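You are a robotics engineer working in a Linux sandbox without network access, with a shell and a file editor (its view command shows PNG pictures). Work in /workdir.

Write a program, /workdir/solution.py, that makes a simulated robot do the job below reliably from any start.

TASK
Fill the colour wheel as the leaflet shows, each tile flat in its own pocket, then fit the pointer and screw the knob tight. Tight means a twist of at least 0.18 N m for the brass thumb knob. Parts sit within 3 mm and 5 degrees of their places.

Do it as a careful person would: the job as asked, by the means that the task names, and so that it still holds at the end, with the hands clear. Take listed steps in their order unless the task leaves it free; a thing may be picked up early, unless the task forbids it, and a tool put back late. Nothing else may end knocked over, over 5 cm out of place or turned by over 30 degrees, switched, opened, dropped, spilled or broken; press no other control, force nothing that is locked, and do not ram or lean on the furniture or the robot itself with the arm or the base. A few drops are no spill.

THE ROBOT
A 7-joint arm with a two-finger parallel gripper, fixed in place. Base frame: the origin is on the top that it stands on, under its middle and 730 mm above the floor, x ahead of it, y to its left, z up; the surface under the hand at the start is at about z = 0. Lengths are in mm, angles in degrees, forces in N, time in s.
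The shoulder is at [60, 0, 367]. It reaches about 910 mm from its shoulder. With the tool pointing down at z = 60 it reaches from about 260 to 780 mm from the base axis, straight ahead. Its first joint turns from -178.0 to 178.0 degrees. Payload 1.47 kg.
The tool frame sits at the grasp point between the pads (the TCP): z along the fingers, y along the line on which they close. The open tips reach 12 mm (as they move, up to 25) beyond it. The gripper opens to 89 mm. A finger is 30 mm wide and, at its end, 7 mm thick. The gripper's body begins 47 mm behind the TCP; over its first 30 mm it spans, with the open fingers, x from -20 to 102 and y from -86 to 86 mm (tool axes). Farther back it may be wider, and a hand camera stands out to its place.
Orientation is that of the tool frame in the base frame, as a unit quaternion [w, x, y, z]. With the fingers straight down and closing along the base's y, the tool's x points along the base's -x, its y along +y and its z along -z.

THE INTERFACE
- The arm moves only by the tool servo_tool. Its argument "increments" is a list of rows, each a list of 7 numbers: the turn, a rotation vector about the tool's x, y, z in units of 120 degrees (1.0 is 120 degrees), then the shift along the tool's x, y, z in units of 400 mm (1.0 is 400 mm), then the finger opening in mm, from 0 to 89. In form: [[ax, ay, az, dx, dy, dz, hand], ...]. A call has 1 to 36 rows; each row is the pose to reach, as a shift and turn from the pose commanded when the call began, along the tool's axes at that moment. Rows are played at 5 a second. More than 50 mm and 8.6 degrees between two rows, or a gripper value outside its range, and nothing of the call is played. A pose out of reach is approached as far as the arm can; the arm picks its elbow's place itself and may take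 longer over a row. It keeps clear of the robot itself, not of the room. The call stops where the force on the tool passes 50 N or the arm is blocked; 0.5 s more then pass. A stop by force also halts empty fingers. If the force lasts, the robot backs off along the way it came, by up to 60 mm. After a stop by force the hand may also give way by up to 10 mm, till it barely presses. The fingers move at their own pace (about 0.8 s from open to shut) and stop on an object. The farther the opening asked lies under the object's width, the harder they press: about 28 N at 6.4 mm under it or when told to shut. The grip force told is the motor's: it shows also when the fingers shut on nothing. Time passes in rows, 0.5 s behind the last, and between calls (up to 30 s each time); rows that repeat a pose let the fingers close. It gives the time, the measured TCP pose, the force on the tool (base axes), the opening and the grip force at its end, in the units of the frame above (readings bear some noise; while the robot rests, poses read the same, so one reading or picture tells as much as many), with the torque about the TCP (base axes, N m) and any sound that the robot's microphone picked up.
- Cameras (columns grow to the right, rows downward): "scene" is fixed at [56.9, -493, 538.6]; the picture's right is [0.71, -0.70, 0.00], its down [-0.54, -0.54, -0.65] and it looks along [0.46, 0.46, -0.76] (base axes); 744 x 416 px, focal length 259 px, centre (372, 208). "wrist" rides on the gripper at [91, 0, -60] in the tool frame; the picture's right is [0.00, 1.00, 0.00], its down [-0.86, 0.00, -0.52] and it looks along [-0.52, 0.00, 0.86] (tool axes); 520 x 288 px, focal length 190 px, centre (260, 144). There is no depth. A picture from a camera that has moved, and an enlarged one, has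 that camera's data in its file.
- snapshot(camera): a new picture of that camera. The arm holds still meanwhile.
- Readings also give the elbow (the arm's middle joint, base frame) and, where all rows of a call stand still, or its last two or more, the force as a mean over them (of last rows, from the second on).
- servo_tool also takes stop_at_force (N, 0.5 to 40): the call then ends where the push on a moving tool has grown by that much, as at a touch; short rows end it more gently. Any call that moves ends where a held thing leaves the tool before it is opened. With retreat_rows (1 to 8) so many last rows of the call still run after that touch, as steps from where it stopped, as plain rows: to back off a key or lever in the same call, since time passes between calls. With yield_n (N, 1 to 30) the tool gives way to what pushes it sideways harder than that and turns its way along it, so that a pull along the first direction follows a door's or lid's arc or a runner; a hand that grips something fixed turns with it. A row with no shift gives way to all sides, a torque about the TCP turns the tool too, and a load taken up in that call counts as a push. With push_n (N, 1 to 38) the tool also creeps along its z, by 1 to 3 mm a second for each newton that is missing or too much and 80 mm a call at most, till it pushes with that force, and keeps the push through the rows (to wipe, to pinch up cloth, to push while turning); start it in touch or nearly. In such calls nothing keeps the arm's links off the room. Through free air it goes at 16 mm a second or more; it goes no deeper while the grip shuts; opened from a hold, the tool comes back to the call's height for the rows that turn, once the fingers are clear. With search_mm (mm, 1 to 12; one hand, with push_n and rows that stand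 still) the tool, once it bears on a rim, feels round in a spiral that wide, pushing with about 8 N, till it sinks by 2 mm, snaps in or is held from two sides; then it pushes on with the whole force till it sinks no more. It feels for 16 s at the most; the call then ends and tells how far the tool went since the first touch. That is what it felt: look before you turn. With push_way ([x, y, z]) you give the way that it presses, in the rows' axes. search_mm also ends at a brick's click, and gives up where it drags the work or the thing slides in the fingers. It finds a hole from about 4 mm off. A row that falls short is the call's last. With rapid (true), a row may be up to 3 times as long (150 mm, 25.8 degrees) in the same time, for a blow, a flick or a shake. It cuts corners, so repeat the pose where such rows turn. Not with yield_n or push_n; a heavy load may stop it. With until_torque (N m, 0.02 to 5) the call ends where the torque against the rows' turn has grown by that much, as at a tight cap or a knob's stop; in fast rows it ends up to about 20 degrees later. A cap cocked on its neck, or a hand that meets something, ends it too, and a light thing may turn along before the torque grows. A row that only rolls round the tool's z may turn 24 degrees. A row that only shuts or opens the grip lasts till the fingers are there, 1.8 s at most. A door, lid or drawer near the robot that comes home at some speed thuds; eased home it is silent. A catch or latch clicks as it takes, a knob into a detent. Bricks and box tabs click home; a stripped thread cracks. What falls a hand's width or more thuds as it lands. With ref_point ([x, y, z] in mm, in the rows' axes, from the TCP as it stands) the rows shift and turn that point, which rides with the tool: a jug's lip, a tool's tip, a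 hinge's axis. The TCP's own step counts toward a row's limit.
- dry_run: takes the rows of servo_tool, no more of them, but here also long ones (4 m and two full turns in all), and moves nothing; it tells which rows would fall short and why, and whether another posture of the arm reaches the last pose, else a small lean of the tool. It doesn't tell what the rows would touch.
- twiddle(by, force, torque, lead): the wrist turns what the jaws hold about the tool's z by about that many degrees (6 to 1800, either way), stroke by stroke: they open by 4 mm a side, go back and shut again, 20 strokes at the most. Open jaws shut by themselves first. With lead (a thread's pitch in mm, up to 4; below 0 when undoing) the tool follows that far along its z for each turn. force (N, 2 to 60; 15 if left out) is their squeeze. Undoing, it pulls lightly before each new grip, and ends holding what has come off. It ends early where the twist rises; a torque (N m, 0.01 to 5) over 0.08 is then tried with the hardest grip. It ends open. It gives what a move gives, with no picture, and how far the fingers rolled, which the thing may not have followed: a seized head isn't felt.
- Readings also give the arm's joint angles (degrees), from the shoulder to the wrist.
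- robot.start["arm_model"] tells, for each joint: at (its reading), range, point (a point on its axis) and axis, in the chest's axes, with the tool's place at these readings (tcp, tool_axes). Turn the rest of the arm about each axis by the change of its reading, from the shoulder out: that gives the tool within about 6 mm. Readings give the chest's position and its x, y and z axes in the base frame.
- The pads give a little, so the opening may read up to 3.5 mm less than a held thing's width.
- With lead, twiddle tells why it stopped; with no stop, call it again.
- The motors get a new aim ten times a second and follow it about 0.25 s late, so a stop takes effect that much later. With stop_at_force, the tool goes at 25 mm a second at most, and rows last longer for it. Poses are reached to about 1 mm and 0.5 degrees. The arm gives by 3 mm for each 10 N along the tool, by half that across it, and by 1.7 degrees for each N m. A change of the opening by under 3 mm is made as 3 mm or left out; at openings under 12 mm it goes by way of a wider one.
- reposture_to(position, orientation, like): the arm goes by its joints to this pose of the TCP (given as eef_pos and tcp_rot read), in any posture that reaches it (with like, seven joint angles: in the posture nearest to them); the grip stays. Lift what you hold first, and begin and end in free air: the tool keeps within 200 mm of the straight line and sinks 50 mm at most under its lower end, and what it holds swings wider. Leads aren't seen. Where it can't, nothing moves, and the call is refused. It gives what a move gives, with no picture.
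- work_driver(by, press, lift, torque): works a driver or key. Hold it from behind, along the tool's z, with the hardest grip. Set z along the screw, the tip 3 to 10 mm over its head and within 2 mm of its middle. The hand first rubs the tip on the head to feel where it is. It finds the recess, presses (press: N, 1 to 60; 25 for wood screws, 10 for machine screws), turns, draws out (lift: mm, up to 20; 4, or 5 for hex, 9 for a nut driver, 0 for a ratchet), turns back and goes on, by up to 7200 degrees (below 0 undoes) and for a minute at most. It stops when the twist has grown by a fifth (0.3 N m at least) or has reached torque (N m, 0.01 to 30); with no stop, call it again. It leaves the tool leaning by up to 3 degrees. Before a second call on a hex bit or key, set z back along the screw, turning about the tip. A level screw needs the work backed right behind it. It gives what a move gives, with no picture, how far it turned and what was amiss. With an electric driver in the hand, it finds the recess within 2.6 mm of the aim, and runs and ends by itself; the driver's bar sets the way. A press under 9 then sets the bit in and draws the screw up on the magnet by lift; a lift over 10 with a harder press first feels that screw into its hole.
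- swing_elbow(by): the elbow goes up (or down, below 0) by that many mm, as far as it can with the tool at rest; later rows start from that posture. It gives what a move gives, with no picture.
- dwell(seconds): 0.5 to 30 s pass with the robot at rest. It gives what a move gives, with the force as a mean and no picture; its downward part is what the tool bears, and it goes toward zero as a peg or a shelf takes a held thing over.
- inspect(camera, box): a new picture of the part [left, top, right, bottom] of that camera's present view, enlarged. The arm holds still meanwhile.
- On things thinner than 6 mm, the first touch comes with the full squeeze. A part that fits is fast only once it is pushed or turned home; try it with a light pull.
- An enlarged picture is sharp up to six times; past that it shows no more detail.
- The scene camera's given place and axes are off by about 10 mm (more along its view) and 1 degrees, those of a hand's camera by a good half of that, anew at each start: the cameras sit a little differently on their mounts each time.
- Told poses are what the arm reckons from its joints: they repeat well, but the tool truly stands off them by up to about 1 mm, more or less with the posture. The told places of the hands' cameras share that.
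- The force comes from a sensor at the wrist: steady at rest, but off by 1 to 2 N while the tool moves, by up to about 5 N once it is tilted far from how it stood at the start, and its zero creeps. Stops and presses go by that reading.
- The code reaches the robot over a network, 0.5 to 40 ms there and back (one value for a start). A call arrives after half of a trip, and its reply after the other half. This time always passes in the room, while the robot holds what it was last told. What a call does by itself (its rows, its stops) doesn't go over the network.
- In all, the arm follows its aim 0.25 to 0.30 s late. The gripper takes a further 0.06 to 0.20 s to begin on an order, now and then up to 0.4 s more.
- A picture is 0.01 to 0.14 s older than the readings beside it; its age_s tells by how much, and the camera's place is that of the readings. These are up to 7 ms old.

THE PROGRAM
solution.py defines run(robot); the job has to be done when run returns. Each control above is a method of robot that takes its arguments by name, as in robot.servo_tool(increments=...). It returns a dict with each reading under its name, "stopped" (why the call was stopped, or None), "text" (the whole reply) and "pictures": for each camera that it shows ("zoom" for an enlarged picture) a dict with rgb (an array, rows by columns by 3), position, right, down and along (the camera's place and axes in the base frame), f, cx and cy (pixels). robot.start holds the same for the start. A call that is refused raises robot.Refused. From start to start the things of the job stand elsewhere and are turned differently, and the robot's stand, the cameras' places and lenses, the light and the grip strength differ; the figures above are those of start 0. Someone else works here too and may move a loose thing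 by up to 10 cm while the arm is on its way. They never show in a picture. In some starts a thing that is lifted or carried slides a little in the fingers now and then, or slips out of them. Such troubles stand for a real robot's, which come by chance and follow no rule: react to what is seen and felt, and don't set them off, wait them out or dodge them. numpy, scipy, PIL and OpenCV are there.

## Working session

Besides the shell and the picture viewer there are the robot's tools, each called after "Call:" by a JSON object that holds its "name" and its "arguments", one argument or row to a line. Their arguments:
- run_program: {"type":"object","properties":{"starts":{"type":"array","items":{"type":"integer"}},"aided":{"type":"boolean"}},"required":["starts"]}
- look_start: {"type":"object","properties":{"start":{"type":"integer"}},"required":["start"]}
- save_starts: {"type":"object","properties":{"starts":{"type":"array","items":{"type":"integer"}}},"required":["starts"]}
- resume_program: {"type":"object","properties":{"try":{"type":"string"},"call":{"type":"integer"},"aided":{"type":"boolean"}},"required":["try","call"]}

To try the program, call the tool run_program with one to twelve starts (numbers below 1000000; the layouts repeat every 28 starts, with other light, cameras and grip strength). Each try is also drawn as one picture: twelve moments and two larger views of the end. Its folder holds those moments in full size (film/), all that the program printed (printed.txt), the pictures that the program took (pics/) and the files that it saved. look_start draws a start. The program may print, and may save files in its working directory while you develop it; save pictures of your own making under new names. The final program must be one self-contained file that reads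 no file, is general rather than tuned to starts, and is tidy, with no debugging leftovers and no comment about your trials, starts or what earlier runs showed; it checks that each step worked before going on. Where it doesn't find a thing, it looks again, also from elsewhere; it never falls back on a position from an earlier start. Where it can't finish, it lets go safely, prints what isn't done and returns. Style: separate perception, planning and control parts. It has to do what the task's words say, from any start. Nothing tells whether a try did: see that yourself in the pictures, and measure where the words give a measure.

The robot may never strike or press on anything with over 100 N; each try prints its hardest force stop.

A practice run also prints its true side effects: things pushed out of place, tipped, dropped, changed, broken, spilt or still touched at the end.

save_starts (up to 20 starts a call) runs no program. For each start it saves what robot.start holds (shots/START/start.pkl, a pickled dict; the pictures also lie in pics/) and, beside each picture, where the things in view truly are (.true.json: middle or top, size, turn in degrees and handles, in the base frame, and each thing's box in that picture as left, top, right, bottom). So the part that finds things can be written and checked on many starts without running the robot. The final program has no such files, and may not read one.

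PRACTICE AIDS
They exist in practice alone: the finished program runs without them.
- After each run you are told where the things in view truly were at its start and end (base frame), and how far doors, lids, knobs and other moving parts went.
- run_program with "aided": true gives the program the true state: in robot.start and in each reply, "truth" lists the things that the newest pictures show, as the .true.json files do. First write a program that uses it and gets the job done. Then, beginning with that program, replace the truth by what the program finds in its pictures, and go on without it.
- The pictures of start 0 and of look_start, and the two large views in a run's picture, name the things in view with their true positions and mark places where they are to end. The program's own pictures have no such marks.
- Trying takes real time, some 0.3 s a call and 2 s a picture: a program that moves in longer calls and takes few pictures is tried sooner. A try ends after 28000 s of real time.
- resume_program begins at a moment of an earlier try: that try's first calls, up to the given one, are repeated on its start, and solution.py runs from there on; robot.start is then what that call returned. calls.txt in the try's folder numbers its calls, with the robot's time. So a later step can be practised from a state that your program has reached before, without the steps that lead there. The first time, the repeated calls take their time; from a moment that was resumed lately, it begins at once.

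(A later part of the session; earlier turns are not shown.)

Call:
{"name": "run_program", "arguments": {
  "starts": [132,133,134,135,136,137,138,139,140,141,142,143],
  "aided": false
}}

```text
start 132: the program ran to its end; ended at 1428 s after 718 calls; force stops 0; side effects: none; picture: runs/034_start132/film.png
truly, at the start (base frame, mm): colour wheel base middle [310.0, -345.0, 51.0], turned -90.0 degrees; yellow tile middle [180.0, 37.0, 25.0], turned 67.0 degrees; yellow orange tile middle [492.0, -650.0, 23.0], turned -10.0 degrees; orange tile middle [191.0, -159.0, 25.0], turned -18.0 degrees; red orange tile middle [361.0, 18.0, 25.0], turned 177.0 degrees; red tile middle [271.0, -150.0, 25.0], turned -88.0 degrees; red violet tile middle [363.0, -659.0, 25.0], turned -81.0 degrees; violet tile middle [115.0, -349.0, 20.0], turned -179.0 degrees; blue violet tile middle [264.0, 127.0, 17.0], turned -108.0 degrees; blue tile middle [271.0, -53.0, 25.0], turned -76.0 degrees; blue green tile middle [283.0, -769.0, 25.0], turned 117.0 degrees; green tile middle [188.0, -731.0, 25.0], turned -99.0 degrees; yellow green tile middle [404.0, -751.0, 25.0], turned 60.0 degrees; yellow tint tile middle [267.0, -635.0, 25.0], turned -103.0 degrees; orange tint tile middle [366.0, -121.0, 25.0], turned 122.0 degrees; red tint tile middle [184.0, -635.0, 25.0], turned -90.0 degrees
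truly, at the end (base frame, mm): colour wheel base middle [310.0, -345.0, 51.0], turned -90.0 degrees; yellow tile middle [412.0, -345.0, 47.0], turned -90.0 degrees; yellow orange tile middle [398.0, -396.0, 47.0], turned -120.0 degrees; orange tile middle [360.0, -433.0, 47.0], turned -151.0 degrees; red orange tile middle [308.0, -447.0, 47.0], turned 179.0 degrees; red tile middle [258.0, -432.0, 47.0], turned 149.0 degrees; red violet tile middle [221.0, -395.0, 47.0], turned 119.0 degrees; violet tile middle [207.0, -344.0, 47.0], turned 90.0 degrees; blue violet tile middle [222.0, -292.0, 47.0], turned 60.0 degrees; blue tile middle [259.0, -256.0, 47.0], turned 29.0 degrees; blue green tile middle [311.0, -243.0, 47.0], turned -1.0 degrees; green tile middle [361.0, -257.0, 47.0], turned -31.0 degrees; yellow green tile middle [399.0, -294.0, 47.0], turned -61.0 degrees; yellow tint tile middle [357.0, -345.0, 47.0], turned -90.0 degrees; orange tint tile middle [332.0, -386.0, 47.0], turned -151.0 degrees; red tint tile middle [286.0, -386.0, 47.0], turned 150.0 degrees
done: the wheel is full, the pointer on, the knob tight

start 133: the program ran to its end; ended at 1224 s after 626 calls; force stops 0; side effects: none; picture: runs/034_start133/film.png
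truly, at the start (base frame, mm): colour wheel base middle [305.0, 259.0, 51.0], turned -90.0 degrees; yellow tile middle [187.0, 577.0, 25.0], turned 62.0 degrees; yellow orange tile middle [390.0, -45.0, 25.0], turned 88.0 degrees; orange tile middle [154.0, 683.0, 25.0], turned 90.0 degrees; red orange tile middle [266.0, 727.0, 13.0], turned -64.0 degrees; red tile middle [281.0, 449.0, 25.0], turned -72.0 degrees; red violet tile middle [266.0, -168.0, 25.0], turned 38.0 degrees; violet tile middle [105.0, 468.0, 18.0], turned -9.0 degrees; blue violet tile middle [386.0, 709.0, 21.0], turned 179.0 degrees; blue tile middle [288.0, 532.0, 25.0], turned -23.0 degrees; blue green tile middle [478.0, -92.0, 25.0], turned -40.0 degrees; green tile middle [185.0, -128.0, 25.0], turned -99.0 degrees; yellow green tile middle [374.0, -160.0, 25.0], turned -61.0 degrees; yellow tint tile middle [263.0, -32.0, 25.0], turned -103.0 degrees; orange tint tile middle [364.0, 451.0, 25.0], turned 173.0 degrees; red tint tile middle [180.0, -32.0, 25.0], turned -89.0 degrees
truly, at the end (base frame, mm): colour wheel base middle [366.0, 278.0, 51.0], turned -89.0 degrees; yellow tile middle [468.0, 280.0, 47.0], turned -89.0 degrees; yellow orange tile middle [455.0, 229.0, 47.0], turned -120.0 degrees; orange tile middle [418.0, 191.0, 47.0], turned -150.0 degrees; red orange tile middle [366.0, 177.0, 47.0], turned -179.0 degrees; red tile middle [316.0, 190.0, 47.0], turned 150.0 degrees; red violet tile middle [278.0, 226.0, 47.0], turned 121.0 degrees; violet tile middle [264.0, 277.0, 47.0], turned 91.0 degrees; blue violet tile middle [277.0, 329.0, 47.0], turned 61.0 degrees; blue tile middle [314.0, 366.0, 47.0], turned 31.0 degrees; blue green tile middle [365.0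, 380.0, 47.0], turned 0.0 degrees; green tile middle [416.0, 367.0, 47.0], turned -29.0 degrees; yellow green tile middle [454.0, 330.0, 47.0], turned -59.0 degrees; yellow tint tile middle [413.0, 279.0, 47.0], turned -89.0 degrees; orange tint tile middle [390.0, 237.0, 47.0], turned -150.0 degrees; red tint tile middle [343.0, 237.0, 47.0], turned 151.0 degrees
setback: the views of the wheel disagree
done: the wheel is full, the pointer on, the knob tight

start 134: the program ran to its end; ended at 1226 s after 609 calls; force stops 0; side effects: none; picture: runs/034_start134/film.png
truly, at the start (base frame, mm): colour wheel base middle [400.0, -39.0, 51.0], turned -135.0 degrees; yellow tile middle [494.0, 345.0, 13.0], turned 126.0 degrees; yellow orange tile middle [298.0, -377.0, 25.0], turned -53.0 degrees; orange tile middle [595.0, 380.0, 25.0], turned -10.0 degrees; red orange tile middle [794.0, 203.0, 22.0], turned 28.0 degrees; red tile middle [510.0, 127.0, 25.0], turned -134.0 degrees; red violet tile middle [235.0, -148.0, 25.0], turned -121.0 degrees; violet tile middle [562.0, 284.0, 25.0], turned 134.0 degrees; blue violet tile middle [698.0, 243.0, 25.0], turned -119.0 degrees; blue tile middle [578.0, 195.0, 25.0], turned -121.0 degrees; blue green tile middle [99.0, -284.0, 25.0], turned -143.0 degrees; green tile middle [40.0, -226.0, 25.0], turned -145.0 degrees; yellow green tile middle [183.0, -360.0, 25.0], turned 91.0 degrees; yellow tint tile middle [163.0, -214.0, 25.0], turned -148.0 degrees; orange tint tile middle [566.0, 70.0, 25.0], turned -148.0 degrees; red tint tile middle [105.0, -155.0, 25.0], turned -135.0 degrees
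truly, at the end (base frame, mm): colour wheel base middle [398.0, -39.0, 51.0], turned -135.0 degrees; yellow tile middle [470.0, -111.0, 47.0], turned -135.0 degrees; yellow orange tile middle [424.0, -138.0, 47.0], turned -165.0 degrees; orange tile middle [371.0, -138.0, 47.0], turned 164.0 degrees; red orange tile middle [325.0, -111.0, 47.0], turned 135.0 degrees; red tile middle [299.0, -65.0, 47.0], turned 105.0 degrees; red violet tile middle [299.0, -12.0, 47.0], turned 74.0 degrees; violet tile middle [326.0, 33.0, 47.0], turned 45.0 degrees; blue violet tile middle [371.0, 59.0, 47.0], turned 15.0 degrees; blue tile middle [424.0, 60.0, 47.0], turned -15.0 degrees; blue green tile middle [470.0, 32.0, 47.0], turned -45.0 degrees; green tile middle [497.0, -13.0, 47.0], turned -75.0 degrees; yellow green tile middle [496.0, -66.0, 47.0], turned -105.0 degrees; yellow tint tile middle [431.0, -73.0, 47.0], turned -135.0 degrees; orange tint tile middle [385.0, -85.0, 47.0], turned 165.0 degrees; red tint tile middle [352.0, -51.0, 47.0], turned 105.0 degrees
done: the wheel is full, the pointer on, the knob tight

start 135: the program ran to its end; ended at 1365 s after 685 calls; force stops 0; side effects: none; picture: runs/034_start135/film.png
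truly, at the start (base frame, mm): colour wheel base middle [310.0, 255.0, 51.0], turned -90.0 degrees; yellow tile middle [155.0, 637.0, 25.0], turned 134.0 degrees; yellow orange tile middle [462.0, -94.0, 25.0], turned -77.0 degrees; orange tile middle [98.0, 511.0, 13.0], turned 6.0 degrees; red orange tile middle [377.0, 734.0, 13.0], turned -87.0 degrees; red tile middle [271.0, 450.0, 25.0], turned -88.0 degrees; red violet tile middle [271.0, 62.0, 25.0], turned -76.0 degrees; violet tile middle [125.0, 284.0, 22.0], turned 5.0 degrees; blue violet tile middle [273.0, 727.0, 13.0], turned -84.0 degrees; blue tile middle [337.0, 621.0, 25.0], turned 1.0 degrees; blue green tile middle [271.0, -131.0, 25.0], turned -98.0 degrees; green tile middle [188.0, -131.0, 25.0], turned -99.0 degrees; yellow green tile middle [355.0, -129.0, 25.0], turned -87.0 degrees; yellow tint tile middle [266.0, -35.0, 25.0], turned -103.0 degrees; orange tint tile middle [350.0, 450.0, 25.0], turned -103.0 degrees; red tint tile middle [184.0, -35.0, 25.0], turned -90.0 degrees
truly, at the end (base frame, mm): colour wheel base middle [309.0, 254.0, 51.0], turned -90.0 degrees; yellow tile middle [412.0, 254.0, 47.0], turned -90.0 degrees; yellow orange tile middle [397.0, 203.0, 47.0], turned -120.0 degrees; orange tile middle [360.0, 165.0, 47.0], turned -150.0 degrees; red orange tile middle [309.0, 152.0, 47.0], turned 180.0 degrees; red tile middle [258.0, 166.0, 47.0], turned 150.0 degrees; red violet tile middle [220.0, 203.0, 47.0], turned 120.0 degrees; violet tile middle [207.0, 254.0, 47.0], turned 90.0 degrees; blue violet tile middle [221.0, 305.0, 47.0], turned 59.0 degrees; blue tile middle [259.0, 343.0, 47.0], turned 30.0 degrees; blue green tile middle [310.0,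 356.0, 47.0], turned 0.0 degrees; green tile middle [360.0, 343.0, 47.0], turned -30.0 degrees; yellow green tile middle [398.0, 305.0, 47.0], turned -60.0 degrees; yellow tint tile middle [356.0, 254.0, 47.0], turned -90.0 degrees; orange tint tile middle [332.0, 213.0, 47.0], turned -150.0 degrees; red tint tile middle [286.0, 212.0, 47.0], turned 150.0 degrees
setback: a move ended early: stopped in row 12: the held thing left the tool; the commanded pose is now the measured one
setback: a move ended early: fell short
setback: a move ended early: stopped in row 7: the held thing left the tool; the commanded pose is now the measured one
done: the wheel is full, the pointer on, the knob tight

start 136: the program ran to its end; ended at 1374 s after 707 calls; force stops 0; side effects: none; picture: runs/034_start136/film.png
truly, at the start (base frame, mm): colour wheel base middle [310.0, 255.0, 51.0], turned -90.0 degrees; yellow tile middle [124.0, 339.0, 21.0], turned 90.0 degrees; yellow orange tile middle [425.0, -86.0, 25.0], turned -95.0 degrees; orange tile middle [193.0, 605.0, 25.0], turned 9.0 degrees; red orange tile middle [344.0, 575.0, 25.0], turned -94.0 degrees; red tile middle [271.0, 450.0, 25.0], turned -88.0 degrees; red violet tile middle [271.0, 62.0, 25.0], turned -76.0 degrees; violet tile middle [88.0, 528.0, 13.0], turned 52.0 degrees; blue violet tile middle [271.0, 641.0, 25.0], turned -87.0 degrees; blue tile middle [271.0, 547.0, 25.0], turned -76.0 degrees; blue green tile middle [271.0, -131.0, 25.0], turned -98.0 degrees; green tile middle [188.0, -131.0, 25.0], turned -99.0 degrees; yellow green tile middle [356.0, -118.0, 25.0], turned 83.0 degrees; yellow tint tile middle [266.0, -35.0, 25.0], turned -103.0 degrees; orange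 tint tile middle [350.0, 450.0, 25.0], turned -103.0 degrees; red tint tile middle [184.0, -35.0, 25.0], turned -90.0 degrees
truly, at the end (base frame, mm): colour wheel base middle [309.0, 253.0, 51.0], turned -90.0 degrees; yellow tile middle [412.0, 255.0, 47.0], turned -90.0 degrees; yellow orange tile middle [398.0, 203.0, 47.0], turned -120.0 degrees; orange tile middle [361.0, 166.0, 47.0], turned -150.0 degrees; red orange tile middle [309.0, 151.0, 47.0], turned -180.0 degrees; red tile middle [259.0, 164.0, 47.0], turned 150.0 degrees; red violet tile middle [221.0, 202.0, 47.0], turned 120.0 degrees; violet tile middle [207.0, 253.0, 47.0], turned 91.0 degrees; blue violet tile middle [221.0, 304.0, 47.0], turned 60.0 degrees; blue tile middle [258.0, 342.0, 47.0], turned 30.0 degrees; blue green tile middle [309.0, 355.0, 47.0], turned 1.0 degrees; green tile middle [359.0, 342.0, 47.0], turned -30.0 degrees; yellow green tile middle [397.0, 305.0, 47.0], turned -60.0 degrees; yellow tint tile middle [357.0, 254.0, 47.0], turned -90.0 degrees; orange tint tile middle [333.0, 212.0, 47.0], turned -150.0 degrees; red tint tile middle [286.0, 212.0, 47.0], turned 151.0 degrees
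done: the wheel is full, the pointer on, the knob tight

start 137: the program ran to its end; ended at 1385 s after 702 calls; force stops 0; side effects: none; picture: runs/034_start137/film.png
truly, at the start (base frame, mm): colour wheel base middle [310.0, 255.0, 51.0], turned -90.0 degrees; yellow tile middle [97.0, 529.0, 13.0], turned 170.0 degrees; yellow orange tile middle [355.0, -36.0, 25.0], turned -97.0 degrees; orange tile middle [162.0, 649.0, 25.0], turned 31.0 degrees; red orange tile middle [355.0, 640.0, 25.0], turned -90.0 degrees; red tile middle [358.0, 545.0, 25.0], turned 61.0 degrees; red violet tile middle [271.0, 62.0, 25.0], turned -76.0 degrees; violet tile middle [94.0, 336.0, 13.0], turned -163.0 degrees; blue violet tile middle [271.0, 703.0, 22.0], turned 29.0 degrees; blue tile middle [271.0, 547.0, 25.0], turned -76.0 degrees; blue green tile middle [271.0, -131.0, 25.0], turned -98.0 degrees; green tile middle [188.0, -131.0, 25.0], turned -99.0 degrees; yellow green tile middle [349.0, -120.0, 25.0], turned -127.0 degrees; yellow tint tile middle [467.0, -74.0, 25.0], turned -68.0 degrees; orange tint tile middle [350.0, 450.0, 25.0], turned -103.0 degrees; red tint tile middle [184.0, -35.0, 25.0], turned -90.0 degrees
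truly, at the end (base frame, mm): colour wheel base middle [309.0, 251.0, 51.0], turned -90.0 degrees; yellow tile middle [411.0, 252.0, 47.0], turned -90.0 degrees; yellow orange tile middle [397.0, 201.0, 47.0], turned -120.0 degrees; orange tile middle [361.0, 163.0, 47.0], turned -149.0 degrees; red orange tile middle [310.0, 149.0, 47.0], turned -180.0 degrees; red tile middle [258.0, 163.0, 47.0], turned 150.0 degrees; red violet tile middle [220.0, 200.0, 47.0], turned 120.0 degrees; violet tile middle [207.0, 251.0, 47.0], turned 90.0 degrees; blue violet tile middle [220.0, 302.0, 47.0], turned 60.0 degrees; blue tile middle [258.0, 340.0, 47.0], turned 30.0 degrees; blue green tile middle [308.0, 353.0, 47.0], turned 0.0 degrees; green tile middle [359.0, 340.0, 47.0], turned -29.0 degrees; yellow green tile middle [397.0, 303.0, 47.0], turned -59.0 degrees; yellow tint tile middle [356.0, 252.0, 47.0], turned -89.0 degrees; orange tint tile middle [333.0, 210.0, 47.0], turned -150.0 degrees; red tint tile middle [286.0, 210.0, 47.0], turned 150.0 degrees
setback: what looks like the blue violet does not have its outline
setback: the pointer does not sit right
done: the wheel is full, the pointer on, the knob tight

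start 138: the program ran to its end; ended at 1275 s after 625 calls; force stops 0; side effects: none; picture: runs/034_start138/film.png
truly, at the start (base frame, mm): colour wheel base middle [400.0, -39.0, 51.0], turned -135.0 degrees; yellow tile middle [486.0, 276.0, 25.0], turned -107.0 degrees; yellow orange tile middle [243.0, -369.0, 25.0], turned 85.0 degrees; orange tile middle [563.0, 361.0, 25.0], turned -42.0 degrees; red orange tile middle [770.0, 245.0, 19.0], turned -147.0 degrees; red tile middle [510.0, 127.0, 25.0], turned -134.0 degrees; red violet tile middle [235.0, -148.0, 25.0], turned -121.0 degrees; violet tile middle [385.0, 225.0, 19.0], turned -113.0 degrees; blue violet tile middle [664.0, 240.0, 25.0], turned 140.0 degrees; blue tile middle [578.0, 195.0, 25.0], turned -121.0 degrees; blue green tile middle [99.0, -284.0, 25.0], turned -143.0 degrees; green tile middle [40.0, -226.0, 25.0], turned -145.0 degrees; yellow green tile middle [115.0, -391.0, 22.0], turned -5.0 degrees; yellow tint tile middle [163.0, -214.0, 25.0], turned -148.0 degrees; orange tint tile middle [566.0, 70.0, 25.0], turned -148.0 degrees; red tint tile middle [105.0, -155.0, 25.0], turned -135.0 degrees
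truly, at the end (base frame, mm): colour wheel base middle [398.0, -40.0, 51.0], turned -135.0 degrees; yellow tile middle [470.0, -112.0, 47.0], turned -135.0 degrees; yellow orange tile middle [425.0, -139.0, 47.0], turned -165.0 degrees; orange tile middle [372.0, -138.0, 47.0], turned 165.0 degrees; red orange tile middle [326.0, -113.0, 47.0], turned 135.0 degrees; red tile middle [300.0, -66.0, 47.0], turned 105.0 degrees; red violet tile middle [299.0, -13.0, 47.0], turned 75.0 degrees; violet tile middle [326.0, 32.0, 47.0], turned 45.0 degrees; blue violet tile middle [371.0, 59.0, 47.0], turned 15.0 degrees; blue tile middle [423.0, 59.0, 47.0], turned -14.0 degrees; blue green tile middle [470.0, 32.0, 47.0], turned -45.0 degrees; green tile middle [496.0, -14.0, 47.0], turned -75.0 degrees; yellow green tile middle [497.0, -66.0, 47.0], turned -105.0 degrees; yellow tint tile middle [431.0, -74.0, 47.0], turned -135.0 degrees; orange tint tile middle [386.0, -86.0, 47.0], turned 165.0 degrees; red tint tile middle [352.0, -52.0, 47.0], turned 105.0 degrees
setback: the fingers met something on their way to the green
done: the wheel is full, the pointer on, the knob tight

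start 139: the program ran to its end; ended at 1285 s after 648 calls; force stops 0; side effects: none; picture: runs/034_start139/film.png
truly, at the start (base frame, mm): colour wheel base middle [470.0, 32.0, 51.0], turned -135.0 degrees; yellow tile middle [527.0, 391.0, 13.0], turned 39.0 degrees; yellow orange tile middle [311.0, -337.0, 25.0], turned 146.0 degrees; orange tile middle [613.0, 453.0, 20.0], turned 79.0 degrees; red orange tile middle [806.0, 367.0, 13.0], turned 13.0 degrees; red tile middle [656.0, 128.0, 25.0], turned -113.0 degrees; red violet tile middle [329.0, -245.0, 25.0], turned -115.0 degrees; violet tile middle [426.0, 263.0, 19.0], turned 51.0 degrees; blue violet tile middle [738.0, 308.0, 25.0], turned 22.0 degrees; blue tile middle [658.0, 264.0, 25.0], turned -46.0 degrees; blue green tile middle [152.0, -240.0, 25.0], turned -62.0 degrees; green tile middle [111.0, -155.0, 25.0], turned -145.0 degrees; yellow green tile middle [218.0, -363.0, 20.0], turned -140.0 degrees; yellow tint tile middle [234.0, -143.0, 25.0], turned -148.0 degrees; orange tint tile middle [858.0, 281.0, 21.0], turned 138.0 degrees; red tint tile middle [176.0, -84.0, 25.0], turned -135.0 degrees
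truly, at the end (base frame, mm): colour wheel base middle [477.0, 38.0, 51.0], turned -135.0 degrees; yellow tile middle [549.0, -34.0, 47.0], turned -135.0 degrees; yellow orange tile middle [503.0, -60.0, 47.0], turned -165.0 degrees; orange tile middle [450.0, -60.0, 47.0], turned 165.0 degrees; red orange tile middle [404.0, -34.0, 47.0], turned 135.0 degrees; red tile middle [378.0, 11.0, 47.0], turned 105.0 degrees; red violet tile middle [377.0, 64.0, 47.0], turned 75.0 degrees; violet tile middle [405.0, 110.0, 47.0], turned 45.0 degrees; blue violet tile middle [450.0, 137.0, 47.0], turned 15.0 degrees; blue tile middle [503.0, 136.0, 47.0], turned -15.0 degrees; blue green tile middle [549.0, 110.0, 47.0], turned -45.0 degrees; green tile middle [575.0, 64.0, 47.0], turned -75.0 degrees; yellow green tile middle [575.0, 11.0, 47.0], turned -105.0 degrees; yellow tint tile middle [510.0, 4.0, 47.0], turned -135.0 degrees; orange tint tile middle [464.0, -7.0, 47.0], turned 165.0 degrees; red tint tile middle [431.0, 26.0, 47.0], turned 105.0 degrees
done: the wheel is full, the pointer on, the knob tight

start 140: the program ran to its end; ended at 1170 s after 609 calls; force stops 0; side effects: none; picture: runs/034_start140/film.png
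truly, at the start (base frame, mm): colour wheel base middle [420.0, -59.0, 51.0], turned 136.0 degrees; yellow tile middle [481.0, 230.0, 25.0], turned 122.0 degrees; yellow orange tile middle [229.0, -289.0, 25.0], turned 115.0 degrees; orange tile middle [578.0, 383.0, 25.0], turned 56.0 degrees; red orange tile middle [800.0, 220.0, 19.0], turned -69.0 degrees; red tile middle [510.0, 127.0, 25.0], turned -134.0 degrees; red violet tile middle [235.0, -148.0, 25.0], turned -121.0 degrees; violet tile middle [270.0, 128.0, 13.0], turned 56.0 degrees; blue violet tile middle [720.0, 324.0, 13.0], turned 28.0 degrees; blue tile middle [578.0, 195.0, 25.0], turned -121.0 degrees; blue green tile middle [253.0, -400.0, 25.0], turned -111.0 degrees; green tile middle [40.0, -226.0, 25.0], turned -145.0 degrees; yellow green tile middle [91.0, -370.0, 21.0], turned -162.0 degrees; yellow tint tile middle [163.0, -214.0, 25.0], turned -148.0 degrees; orange tint tile middle [566.0, 70.0, 25.0], turned -148.0 degrees; red tint tile middle [105.0, -155.0, 25.0], turned -135.0 degrees
truly, at the end (base frame, mm): colour wheel base middle [418.0, -59.0, 51.0], turned 135.0 degrees; yellow tile middle [347.0, -132.0, 47.0], turned 135.0 degrees; yellow orange tile middle [320.0, -86.0, 47.0], turned 105.0 degrees; orange tile middle [320.0, -34.0, 47.0], turned 75.0 degrees; red orange tile middle [346.0, 13.0, 47.0], turned 45.0 degrees; red tile middle [392.0, 39.0, 47.0], turned 15.0 degrees; red violet tile middle [444.0, 40.0, 47.0], turned -14.0 degrees; violet tile middle [490.0, 13.0, 47.0], turned -45.0 degrees; blue violet tile middle [517.0, -32.0, 47.0], turned -74.0 degrees; blue tile middle [517.0, -85.0, 47.0], turned -105.0 degrees; blue green tile middle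 [491.0, -131.0, 47.0], turned -134.0 degrees; green tile middle [445.0, -158.0, 47.0], turned -164.0 degrees; yellow green tile middle [392.0, -158.0, 47.0], turned 166.0 degrees; yellow tint tile middle [386.0, -93.0, 47.0], turned 136.0 degrees; orange tint tile middle [373.0, -47.0, 47.0], turned 75.0 degrees; red tint tile middle [406.0, -14.0, 47.0], turned 15.0 degrees
done: the wheel is full, the pointer on, the knob tight

start 141: the program ran to its end; ended at 1347 s after 658 calls; force stops 0; side effects: none; picture: runs/034_start141/film.png
truly, at the start (base frame, mm): colour wheel base middle [310.0, 55.0, 51.0], turned -90.0 degrees; yellow tile middle [177.0, 361.0, 25.0], turned -162.0 degrees; yellow orange tile middle [355.0, -236.0, 25.0], turned -97.0 degrees; orange tile middle [90.0, 410.0, 13.0], turned 134.0 degrees; red orange tile middle [355.0, 440.0, 25.0], turned -90.0 degrees; red tile middle [271.0, 250.0, 25.0], turned -88.0 degrees; red violet tile middle [428.0, -177.0, 25.0], turned -173.0 degrees; violet tile middle [122.0, 254.0, 21.0], turned -47.0 degrees; blue violet tile middle [355.0, 533.0, 13.0], turned -9.0 degrees; blue tile middle [271.0, 347.0, 25.0], turned -76.0 degrees; blue green tile middle [458.0, -316.0, 25.0], turned 82.0 degrees; green tile middle [188.0, -331.0, 25.0], turned -99.0 degrees; yellow green tile middle [283.0, -398.0, 21.0], turned -115.0 degrees; yellow tint tile middle [267.0, -235.0, 25.0], turned -103.0 degrees; orange tint tile middle [350.0, 250.0, 25.0], turned -103.0 degrees; red tint tile middle [184.0, -235.0, 25.0], turned -90.0 degrees
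truly, at the end (base frame, mm): colour wheel base middle [307.0, 54.0, 51.0], turned -91.0 degrees; yellow tile middle [408.0, 52.0, 47.0], turned -91.0 degrees; yellow orange tile middle [394.0, 1.0, 47.0], turned -121.0 degrees; orange tile middle [356.0, -35.0, 47.0], turned -151.0 degrees; red orange tile middle [304.0, -48.0, 47.0], turned 179.0 degrees; red tile middle [254.0, -33.0, 47.0], turned 149.0 degrees; red violet tile middle [217.0, 4.0, 47.0], turned 119.0 degrees; violet tile middle [205.0, 56.0, 47.0], turned 89.0 degrees; blue violet tile middle [220.0, 107.0, 47.0], turned 59.0 degrees; blue tile middle [257.0, 143.0, 47.0], turned 29.0 degrees; blue green tile middle [309.0, 156.0, 47.0], turned -2.0 degrees; green tile middle [360.0, 142.0, 47.0], turned -31.0 degrees; yellow green tile middle [396.0, 103.0, 47.0], turned -61.0 degrees; yellow tint tile middle [354.0, 53.0, 47.0], turned -92.0 degrees; orange tint tile middle [330.0, 12.0, 47.0], turned -151.0 degrees; red tint tile middle [282.0, 14.0, 47.0], turned 149.0 degrees
setback: the green is no longer where it was
done: the wheel is full, the pointer on, the knob tight

start 142: the program ran to its end; ended at 1226 s after 609 calls; force stops 0; side effects: none; picture: runs/034_start142/film.png
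truly, at the start (base frame, mm): colour wheel base middle [400.0, -39.0, 51.0], turned -135.0 degrees; yellow tile middle [378.0, 228.0, 13.0], turned 105.0 degrees; yellow orange tile middle [185.0, -422.0, 25.0], turned 145.0 degrees; orange tile middle [520.0, 277.0, 25.0], turned -63.0 degrees; red orange tile middle [750.0, 290.0, 13.0], turned 29.0 degrees; red tile middle [510.0, 127.0, 25.0], turned -134.0 degrees; red violet tile middle [251.0, -169.0, 25.0], turned -103.0 degrees; violet tile middle [452.0, 186.0, 25.0], turned -127.0 degrees; blue violet tile middle [680.0, 233.0, 25.0], turned 155.0 degrees; blue tile middle [578.0, 195.0, 25.0], turned -121.0 degrees; blue green tile middle [229.0, -267.0, 25.0], turned -20.0 degrees; green tile middle [37.0, -318.0, 20.0], turned -117.0 degrees; yellow green tile middle [159.0, -343.0, 25.0], turned -132.0 degrees; yellow tint tile middle [163.0, -214.0, 25.0], turned -148.0 degrees; orange tint tile middle [578.0, 61.0, 25.0], turned -50.0 degrees; red tint tile middle [105.0, -155.0, 25.0], turned -135.0 degrees
truly, at the end (base frame, mm): colour wheel base middle [396.0, -38.0, 51.0], turned -135.0 degrees; yellow tile middle [469.0, -110.0, 47.0], turned -135.0 degrees; yellow orange tile middle [423.0, -136.0, 47.0], turned -165.0 degrees; orange tile middle [370.0, -137.0, 47.0], turned 165.0 degrees; red orange tile middle [324.0, -110.0, 47.0], turned 135.0 degrees; red tile middle [298.0, -65.0, 47.0], turned 105.0 degrees; red violet tile middle [298.0, -12.0, 47.0], turned 75.0 degrees; violet tile middle [324.0, 33.0, 47.0], turned 45.0 degrees; blue violet tile middle [370.0, 60.0, 47.0], turned 15.0 degrees; blue tile middle [422.0, 61.0, 47.0], turned -15.0 degrees; blue green tile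 middle [469.0, 34.0, 47.0], turned -45.0 degrees; green tile middle [495.0, -12.0, 47.0], turned -75.0 degrees; yellow green tile middle [495.0, -65.0, 47.0], turned -105.0 degrees; yellow tint tile middle [430.0, -72.0, 47.0], turned -135.0 degrees; orange tint tile middle [384.0, -84.0, 47.0], turned 165.0 degrees; red tint tile middle [351.0, -51.0, 47.0], turned 105.0 degrees
done: the wheel is full, the pointer on, the knob tight

start 143: the program ran to its end; ended at 1294 s after 634 calls; force stops 0; side effects: none; picture: runs/034_start143/film.png
truly, at the start (base frame, mm): colour wheel base middle [310.0, 255.0, 51.0], turned -90.0 degrees; yellow tile middle [117.0, 301.0, 20.0], turned -152.0 degrees; yellow orange tile middle [390.0, -28.0, 25.0], turned -65.0 degrees; orange tile middle [105.0, 525.0, 13.0], turned 36.0 degrees; red orange tile middle [355.0, 640.0, 25.0], turned -90.0 degrees; red tile middle [271.0, 450.0, 25.0], turned -88.0 degrees; red violet tile middle [271.0, 62.0, 25.0], turned -76.0 degrees; violet tile middle [214.0, 681.0, 25.0], turned 99.0 degrees; blue violet tile middle [393.0, 718.0, 19.0], turned -173.0 degrees; blue tile middle [271.0, 590.0, 25.0], turned -107.0 degrees; blue green tile middle [432.0, -196.0, 21.0], turned 8.0 degrees; green tile middle [188.0, -131.0, 25.0], turned -99.0 degrees; yellow green tile middle [283.0, -164.0, 25.0], turned -66.0 degrees; yellow tint tile middle [477.0, -24.0, 25.0], turned -73.0 degrees; orange tint tile middle [350.0, 450.0, 25.0], turned -103.0 degrees; red tint tile middle [184.0, -35.0, 25.0], turned -90.0 degrees
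truly, at the end (base frame, mm): colour wheel base middle [309.0, 256.0, 51.0], turned -90.0 degrees; yellow tile middle [412.0, 256.0, 47.0], turned -90.0 degrees; yellow orange tile middle [397.0, 205.0, 47.0], turned -120.0 degrees; orange tile middle [360.0, 167.0, 47.0], turned -150.0 degrees; red orange tile middle [310.0, 153.0, 47.0], turned -180.0 degrees; red tile middle [258.0, 168.0, 47.0], turned 150.0 degrees; red violet tile middle [221.0, 205.0, 47.0], turned 120.0 degrees; violet tile middle [208.0, 256.0, 47.0], turned 90.0 degrees; blue violet tile middle [221.0, 307.0, 47.0], turned 61.0 degrees; blue tile middle [259.0, 344.0, 47.0], turned 30.0 degrees; blue green tile middle [310.0, 358.0, 47.0], turned 0.0 degrees; green tile middle [360.0, 344.0, 47.0], turned -30.0 degrees; yellow green tile middle [398.0, 306.0, 47.0], turned -60.0 degrees; yellow tint tile middle [356.0, 256.0, 47.0], turned -90.0 degrees; orange tint tile middle [333.0, 214.0, 47.0], turned -150.0 degrees; red tint tile middle [286.0, 214.0, 47.0], turned 150.0 degrees
done: the wheel is full, the pointer on, the knob tight
```

```bash
cd /workdir/dev; cat t86.py; ls ../runs/034_start139; ls ../runs/034_start139/pics | tail -8; ls ../runs/034_start139/pics | wc -l;  python t86.py 034
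```

```text
from logs import *
ims=[]
for d in sorted(glob.glob(f'/workdir/runs/{sys.argv[1]}_*')):
    f=sorted(glob.glob(d+'/pics/*_wrist.png'),key=lambda p:int(p.split('/')[-1].split('_')[0]))[-1]
    im=cv2.imread(f);h,w=im.shape[:2];im=cv2.resize(im[:,w//2-h//2:w//2+h//2],(400,400),interpolation=cv2.INTER_CUBIC)
    cv2.putText(im,d.split('start')[1],(5,20),0,.7,(255,255,255),2);ims.append(im)
mont(ims,4)
calls.txt
film
film.png
pics
printed.txt
solution.py
701_zoom.json
701_zoom.png
702_zoom.json
702_zoom.png
703_zoom.json
703_zoom.png
705_wrist.json
705_wrist.png
396
```

View /workdir/dev/a.png

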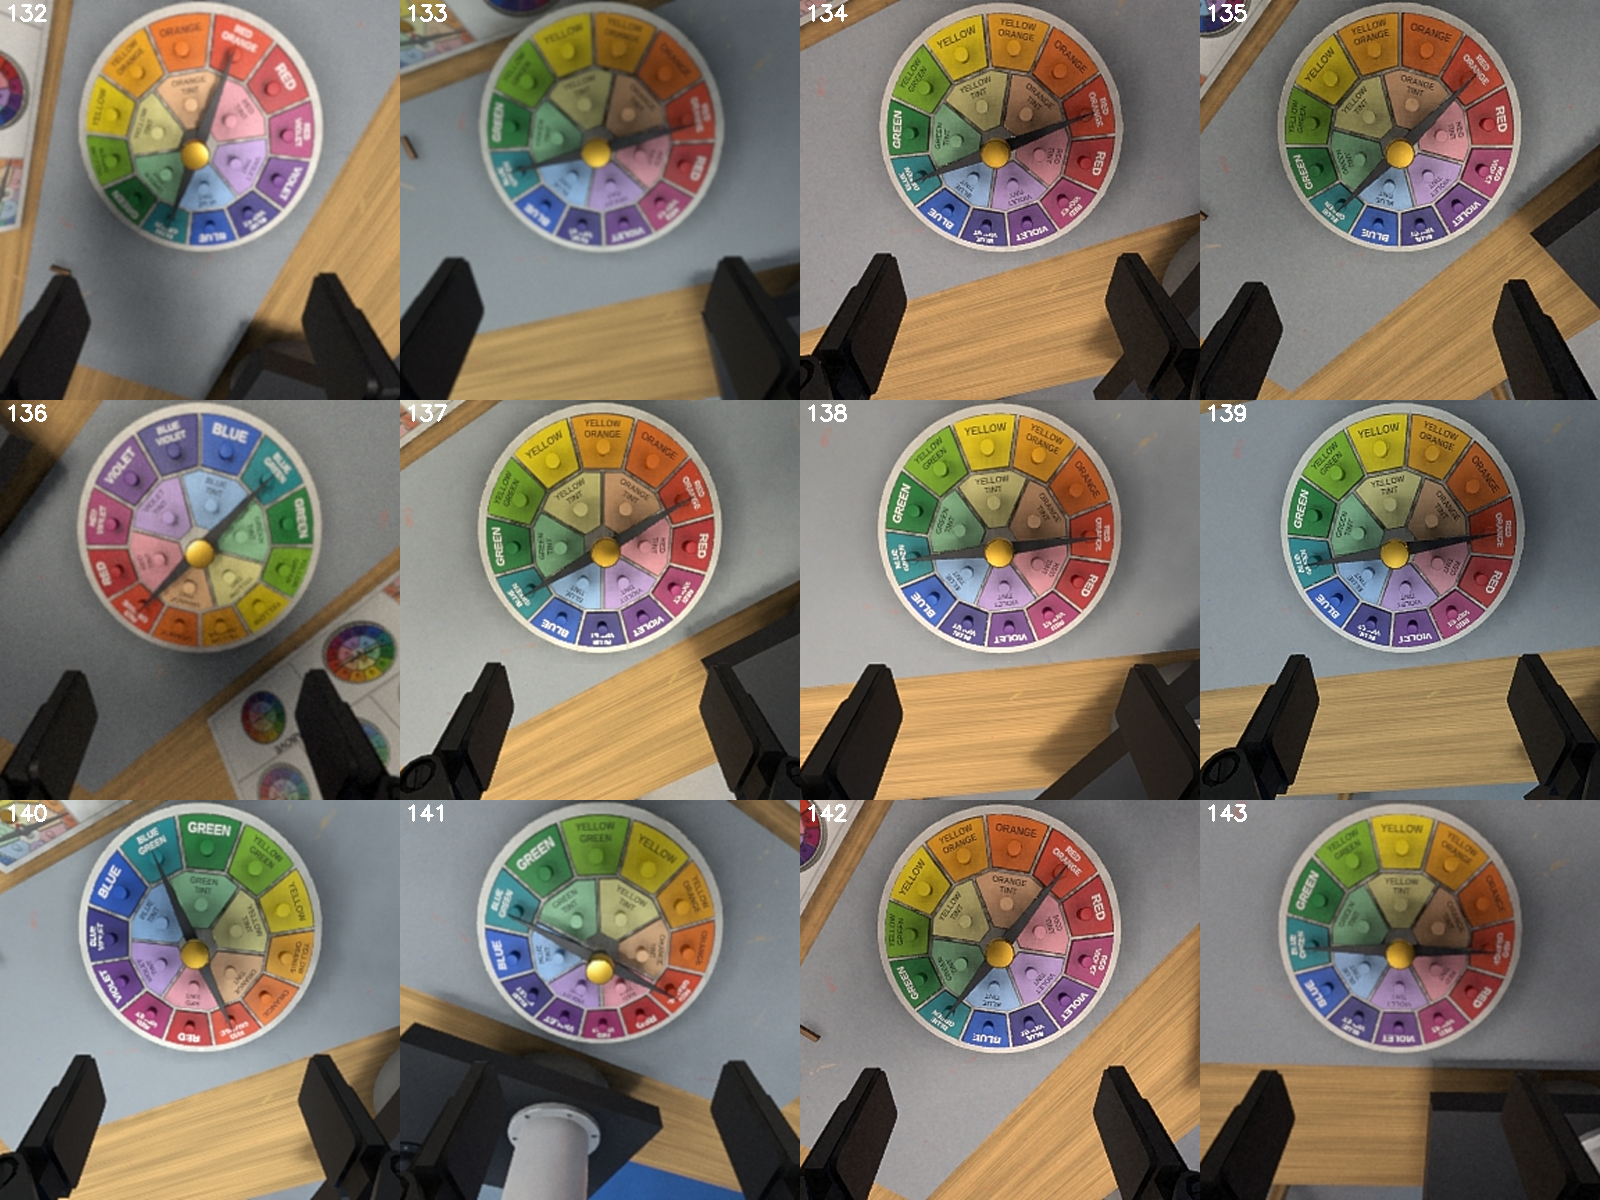

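View /workdir/runs/034_start139/film.png

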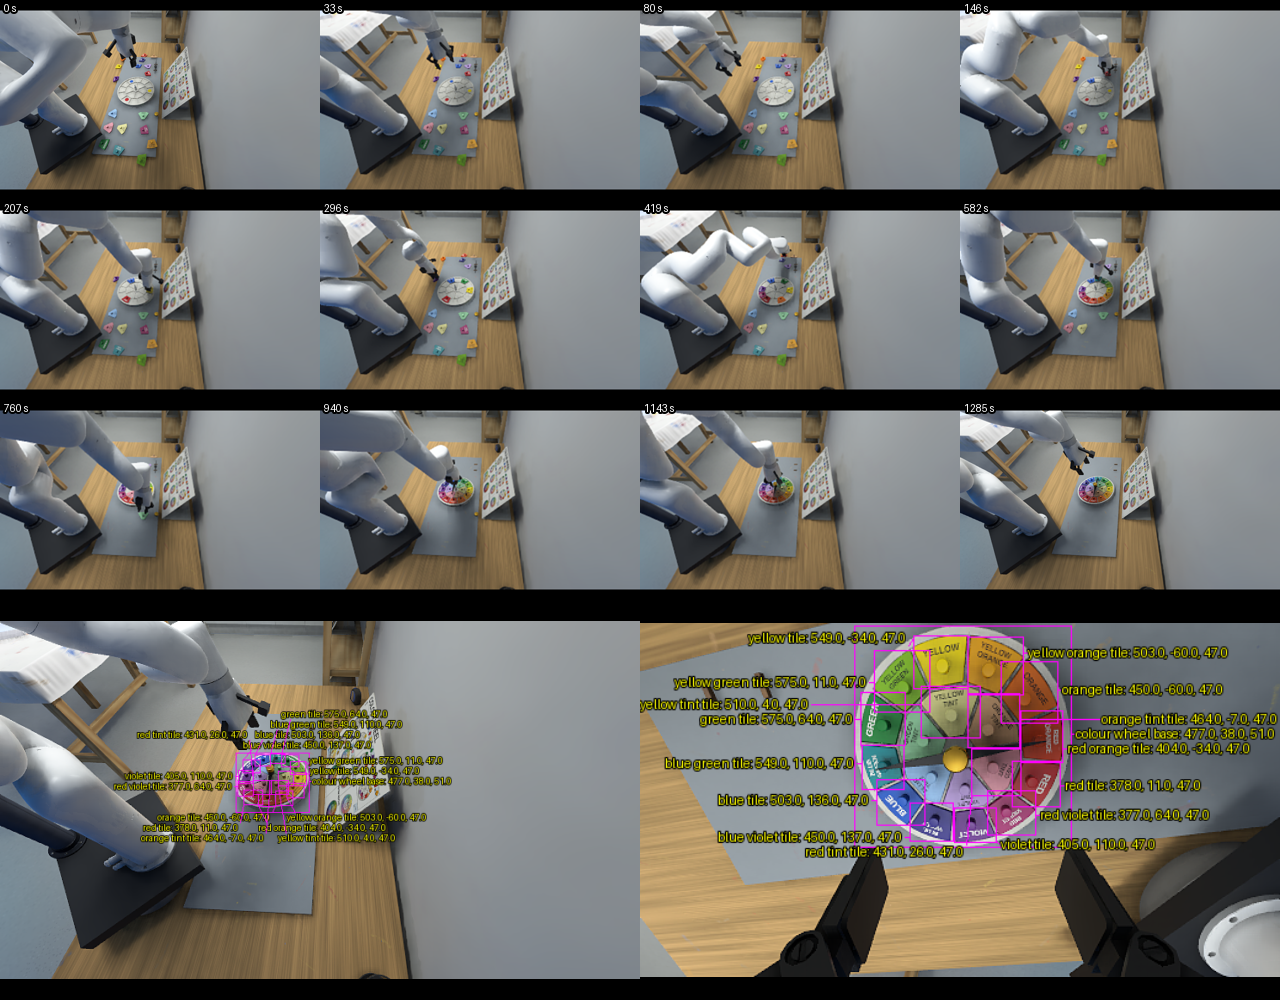

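```bash
cd /workdir/runs; tail -62 034_start139/calls.txt | tr '\n' ';'; echo; for s in 132 133 134 135 136 137 138 139 140 141 142 143; do echo -n "$s twiddles: "; grep -c twiddle 034_start$s/calls.txt; done; cat 034_start139/pics/703_zoom.json
```

```text
587 1085.6 s servo_tool;588 1087.1 s servo_tool;589 1087.1 s inspect;590 1088.2 s servo_tool;591 1090.1 s servo_tool;592 1142.6 s twiddle;593 1143.8 s servo_tool;594 1145.1 s servo_tool;595 1146.3 s servo_tool;596 1147.0 s servo_tool;597 1148.3 s servo_tool;598 1153.3 s servo_tool;599 1155.3 s servo_tool;600 1155.3 s inspect;601 1156.4 s servo_tool;602 1158.3 s servo_tool;603 1210.5 s twiddle;604 1211.7 s servo_tool;605 1213.2 s servo_tool;606 1214.4 s servo_tool;607 1215.3 s servo_tool;608 1216.6 s servo_tool;609 1221.6 s servo_tool;610 1223.5 s servo_tool;611 1223.5 s inspect;612 1224.6 s servo_tool;613 1226.5 s servo_tool;614 1242.9 s twiddle;615 1244.0 s servo_tool;616 1255.9 s twiddle;617 1257.0 s servo_tool;618 1268.6 s twiddle;619 1269.7 s servo_tool;620 1271.3 s servo_tool;621 1272.4 s servo_tool;622 1273.2 s servo_tool;623 1274.5 s servo_tool;624 1276.4 s servo_tool;625 1277.8 s reposture_to;626 1277.8 s snapshot;627 1280.3 s inspect;628 1280.4 s inspect;629 1280.5 s inspect;630 1280.7 s inspect;631 1280.8 s inspect;632 1281.0 s inspect;633 1281.1 s inspect;634 1281.3 s inspect;635 1281.4 s inspect;636 1281.6 s inspect;637 1281.8 s inspect;638 1281.9 s inspect;639 1282.0 s inspect;640 1282.2 s inspect;641 1282.3 s inspect;642 1282.5 s inspect;643 1282.6 s inspect;644 1282.8 s inspect;645 1283.0 s inspect;646 1283.1 s inspect;647 1284.8 s servo_tool;648 1284.9 s snapshot;
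132 twiddles: 9
133 twiddles: 6
134 twiddles: 6
135 twiddles: 6
136 twiddles: 6
137 twiddles: 6
138 twiddles: 6
139 twiddles: 6
140 twiddles: 6
141 twiddles: 7
142 twiddles: 6
143 twiddles: 6
{"position": [479.4, -6.9, 354.8], "right": [-0.8129, -0.5798, -0.0558], "down": [-0.5622, 0.756, 0.3354], "along": [-0.1522, 0.304, -0.9405], "f": 575.5, "cx": 263.0, "cy": 254.3, "age_s": 0.024}
```

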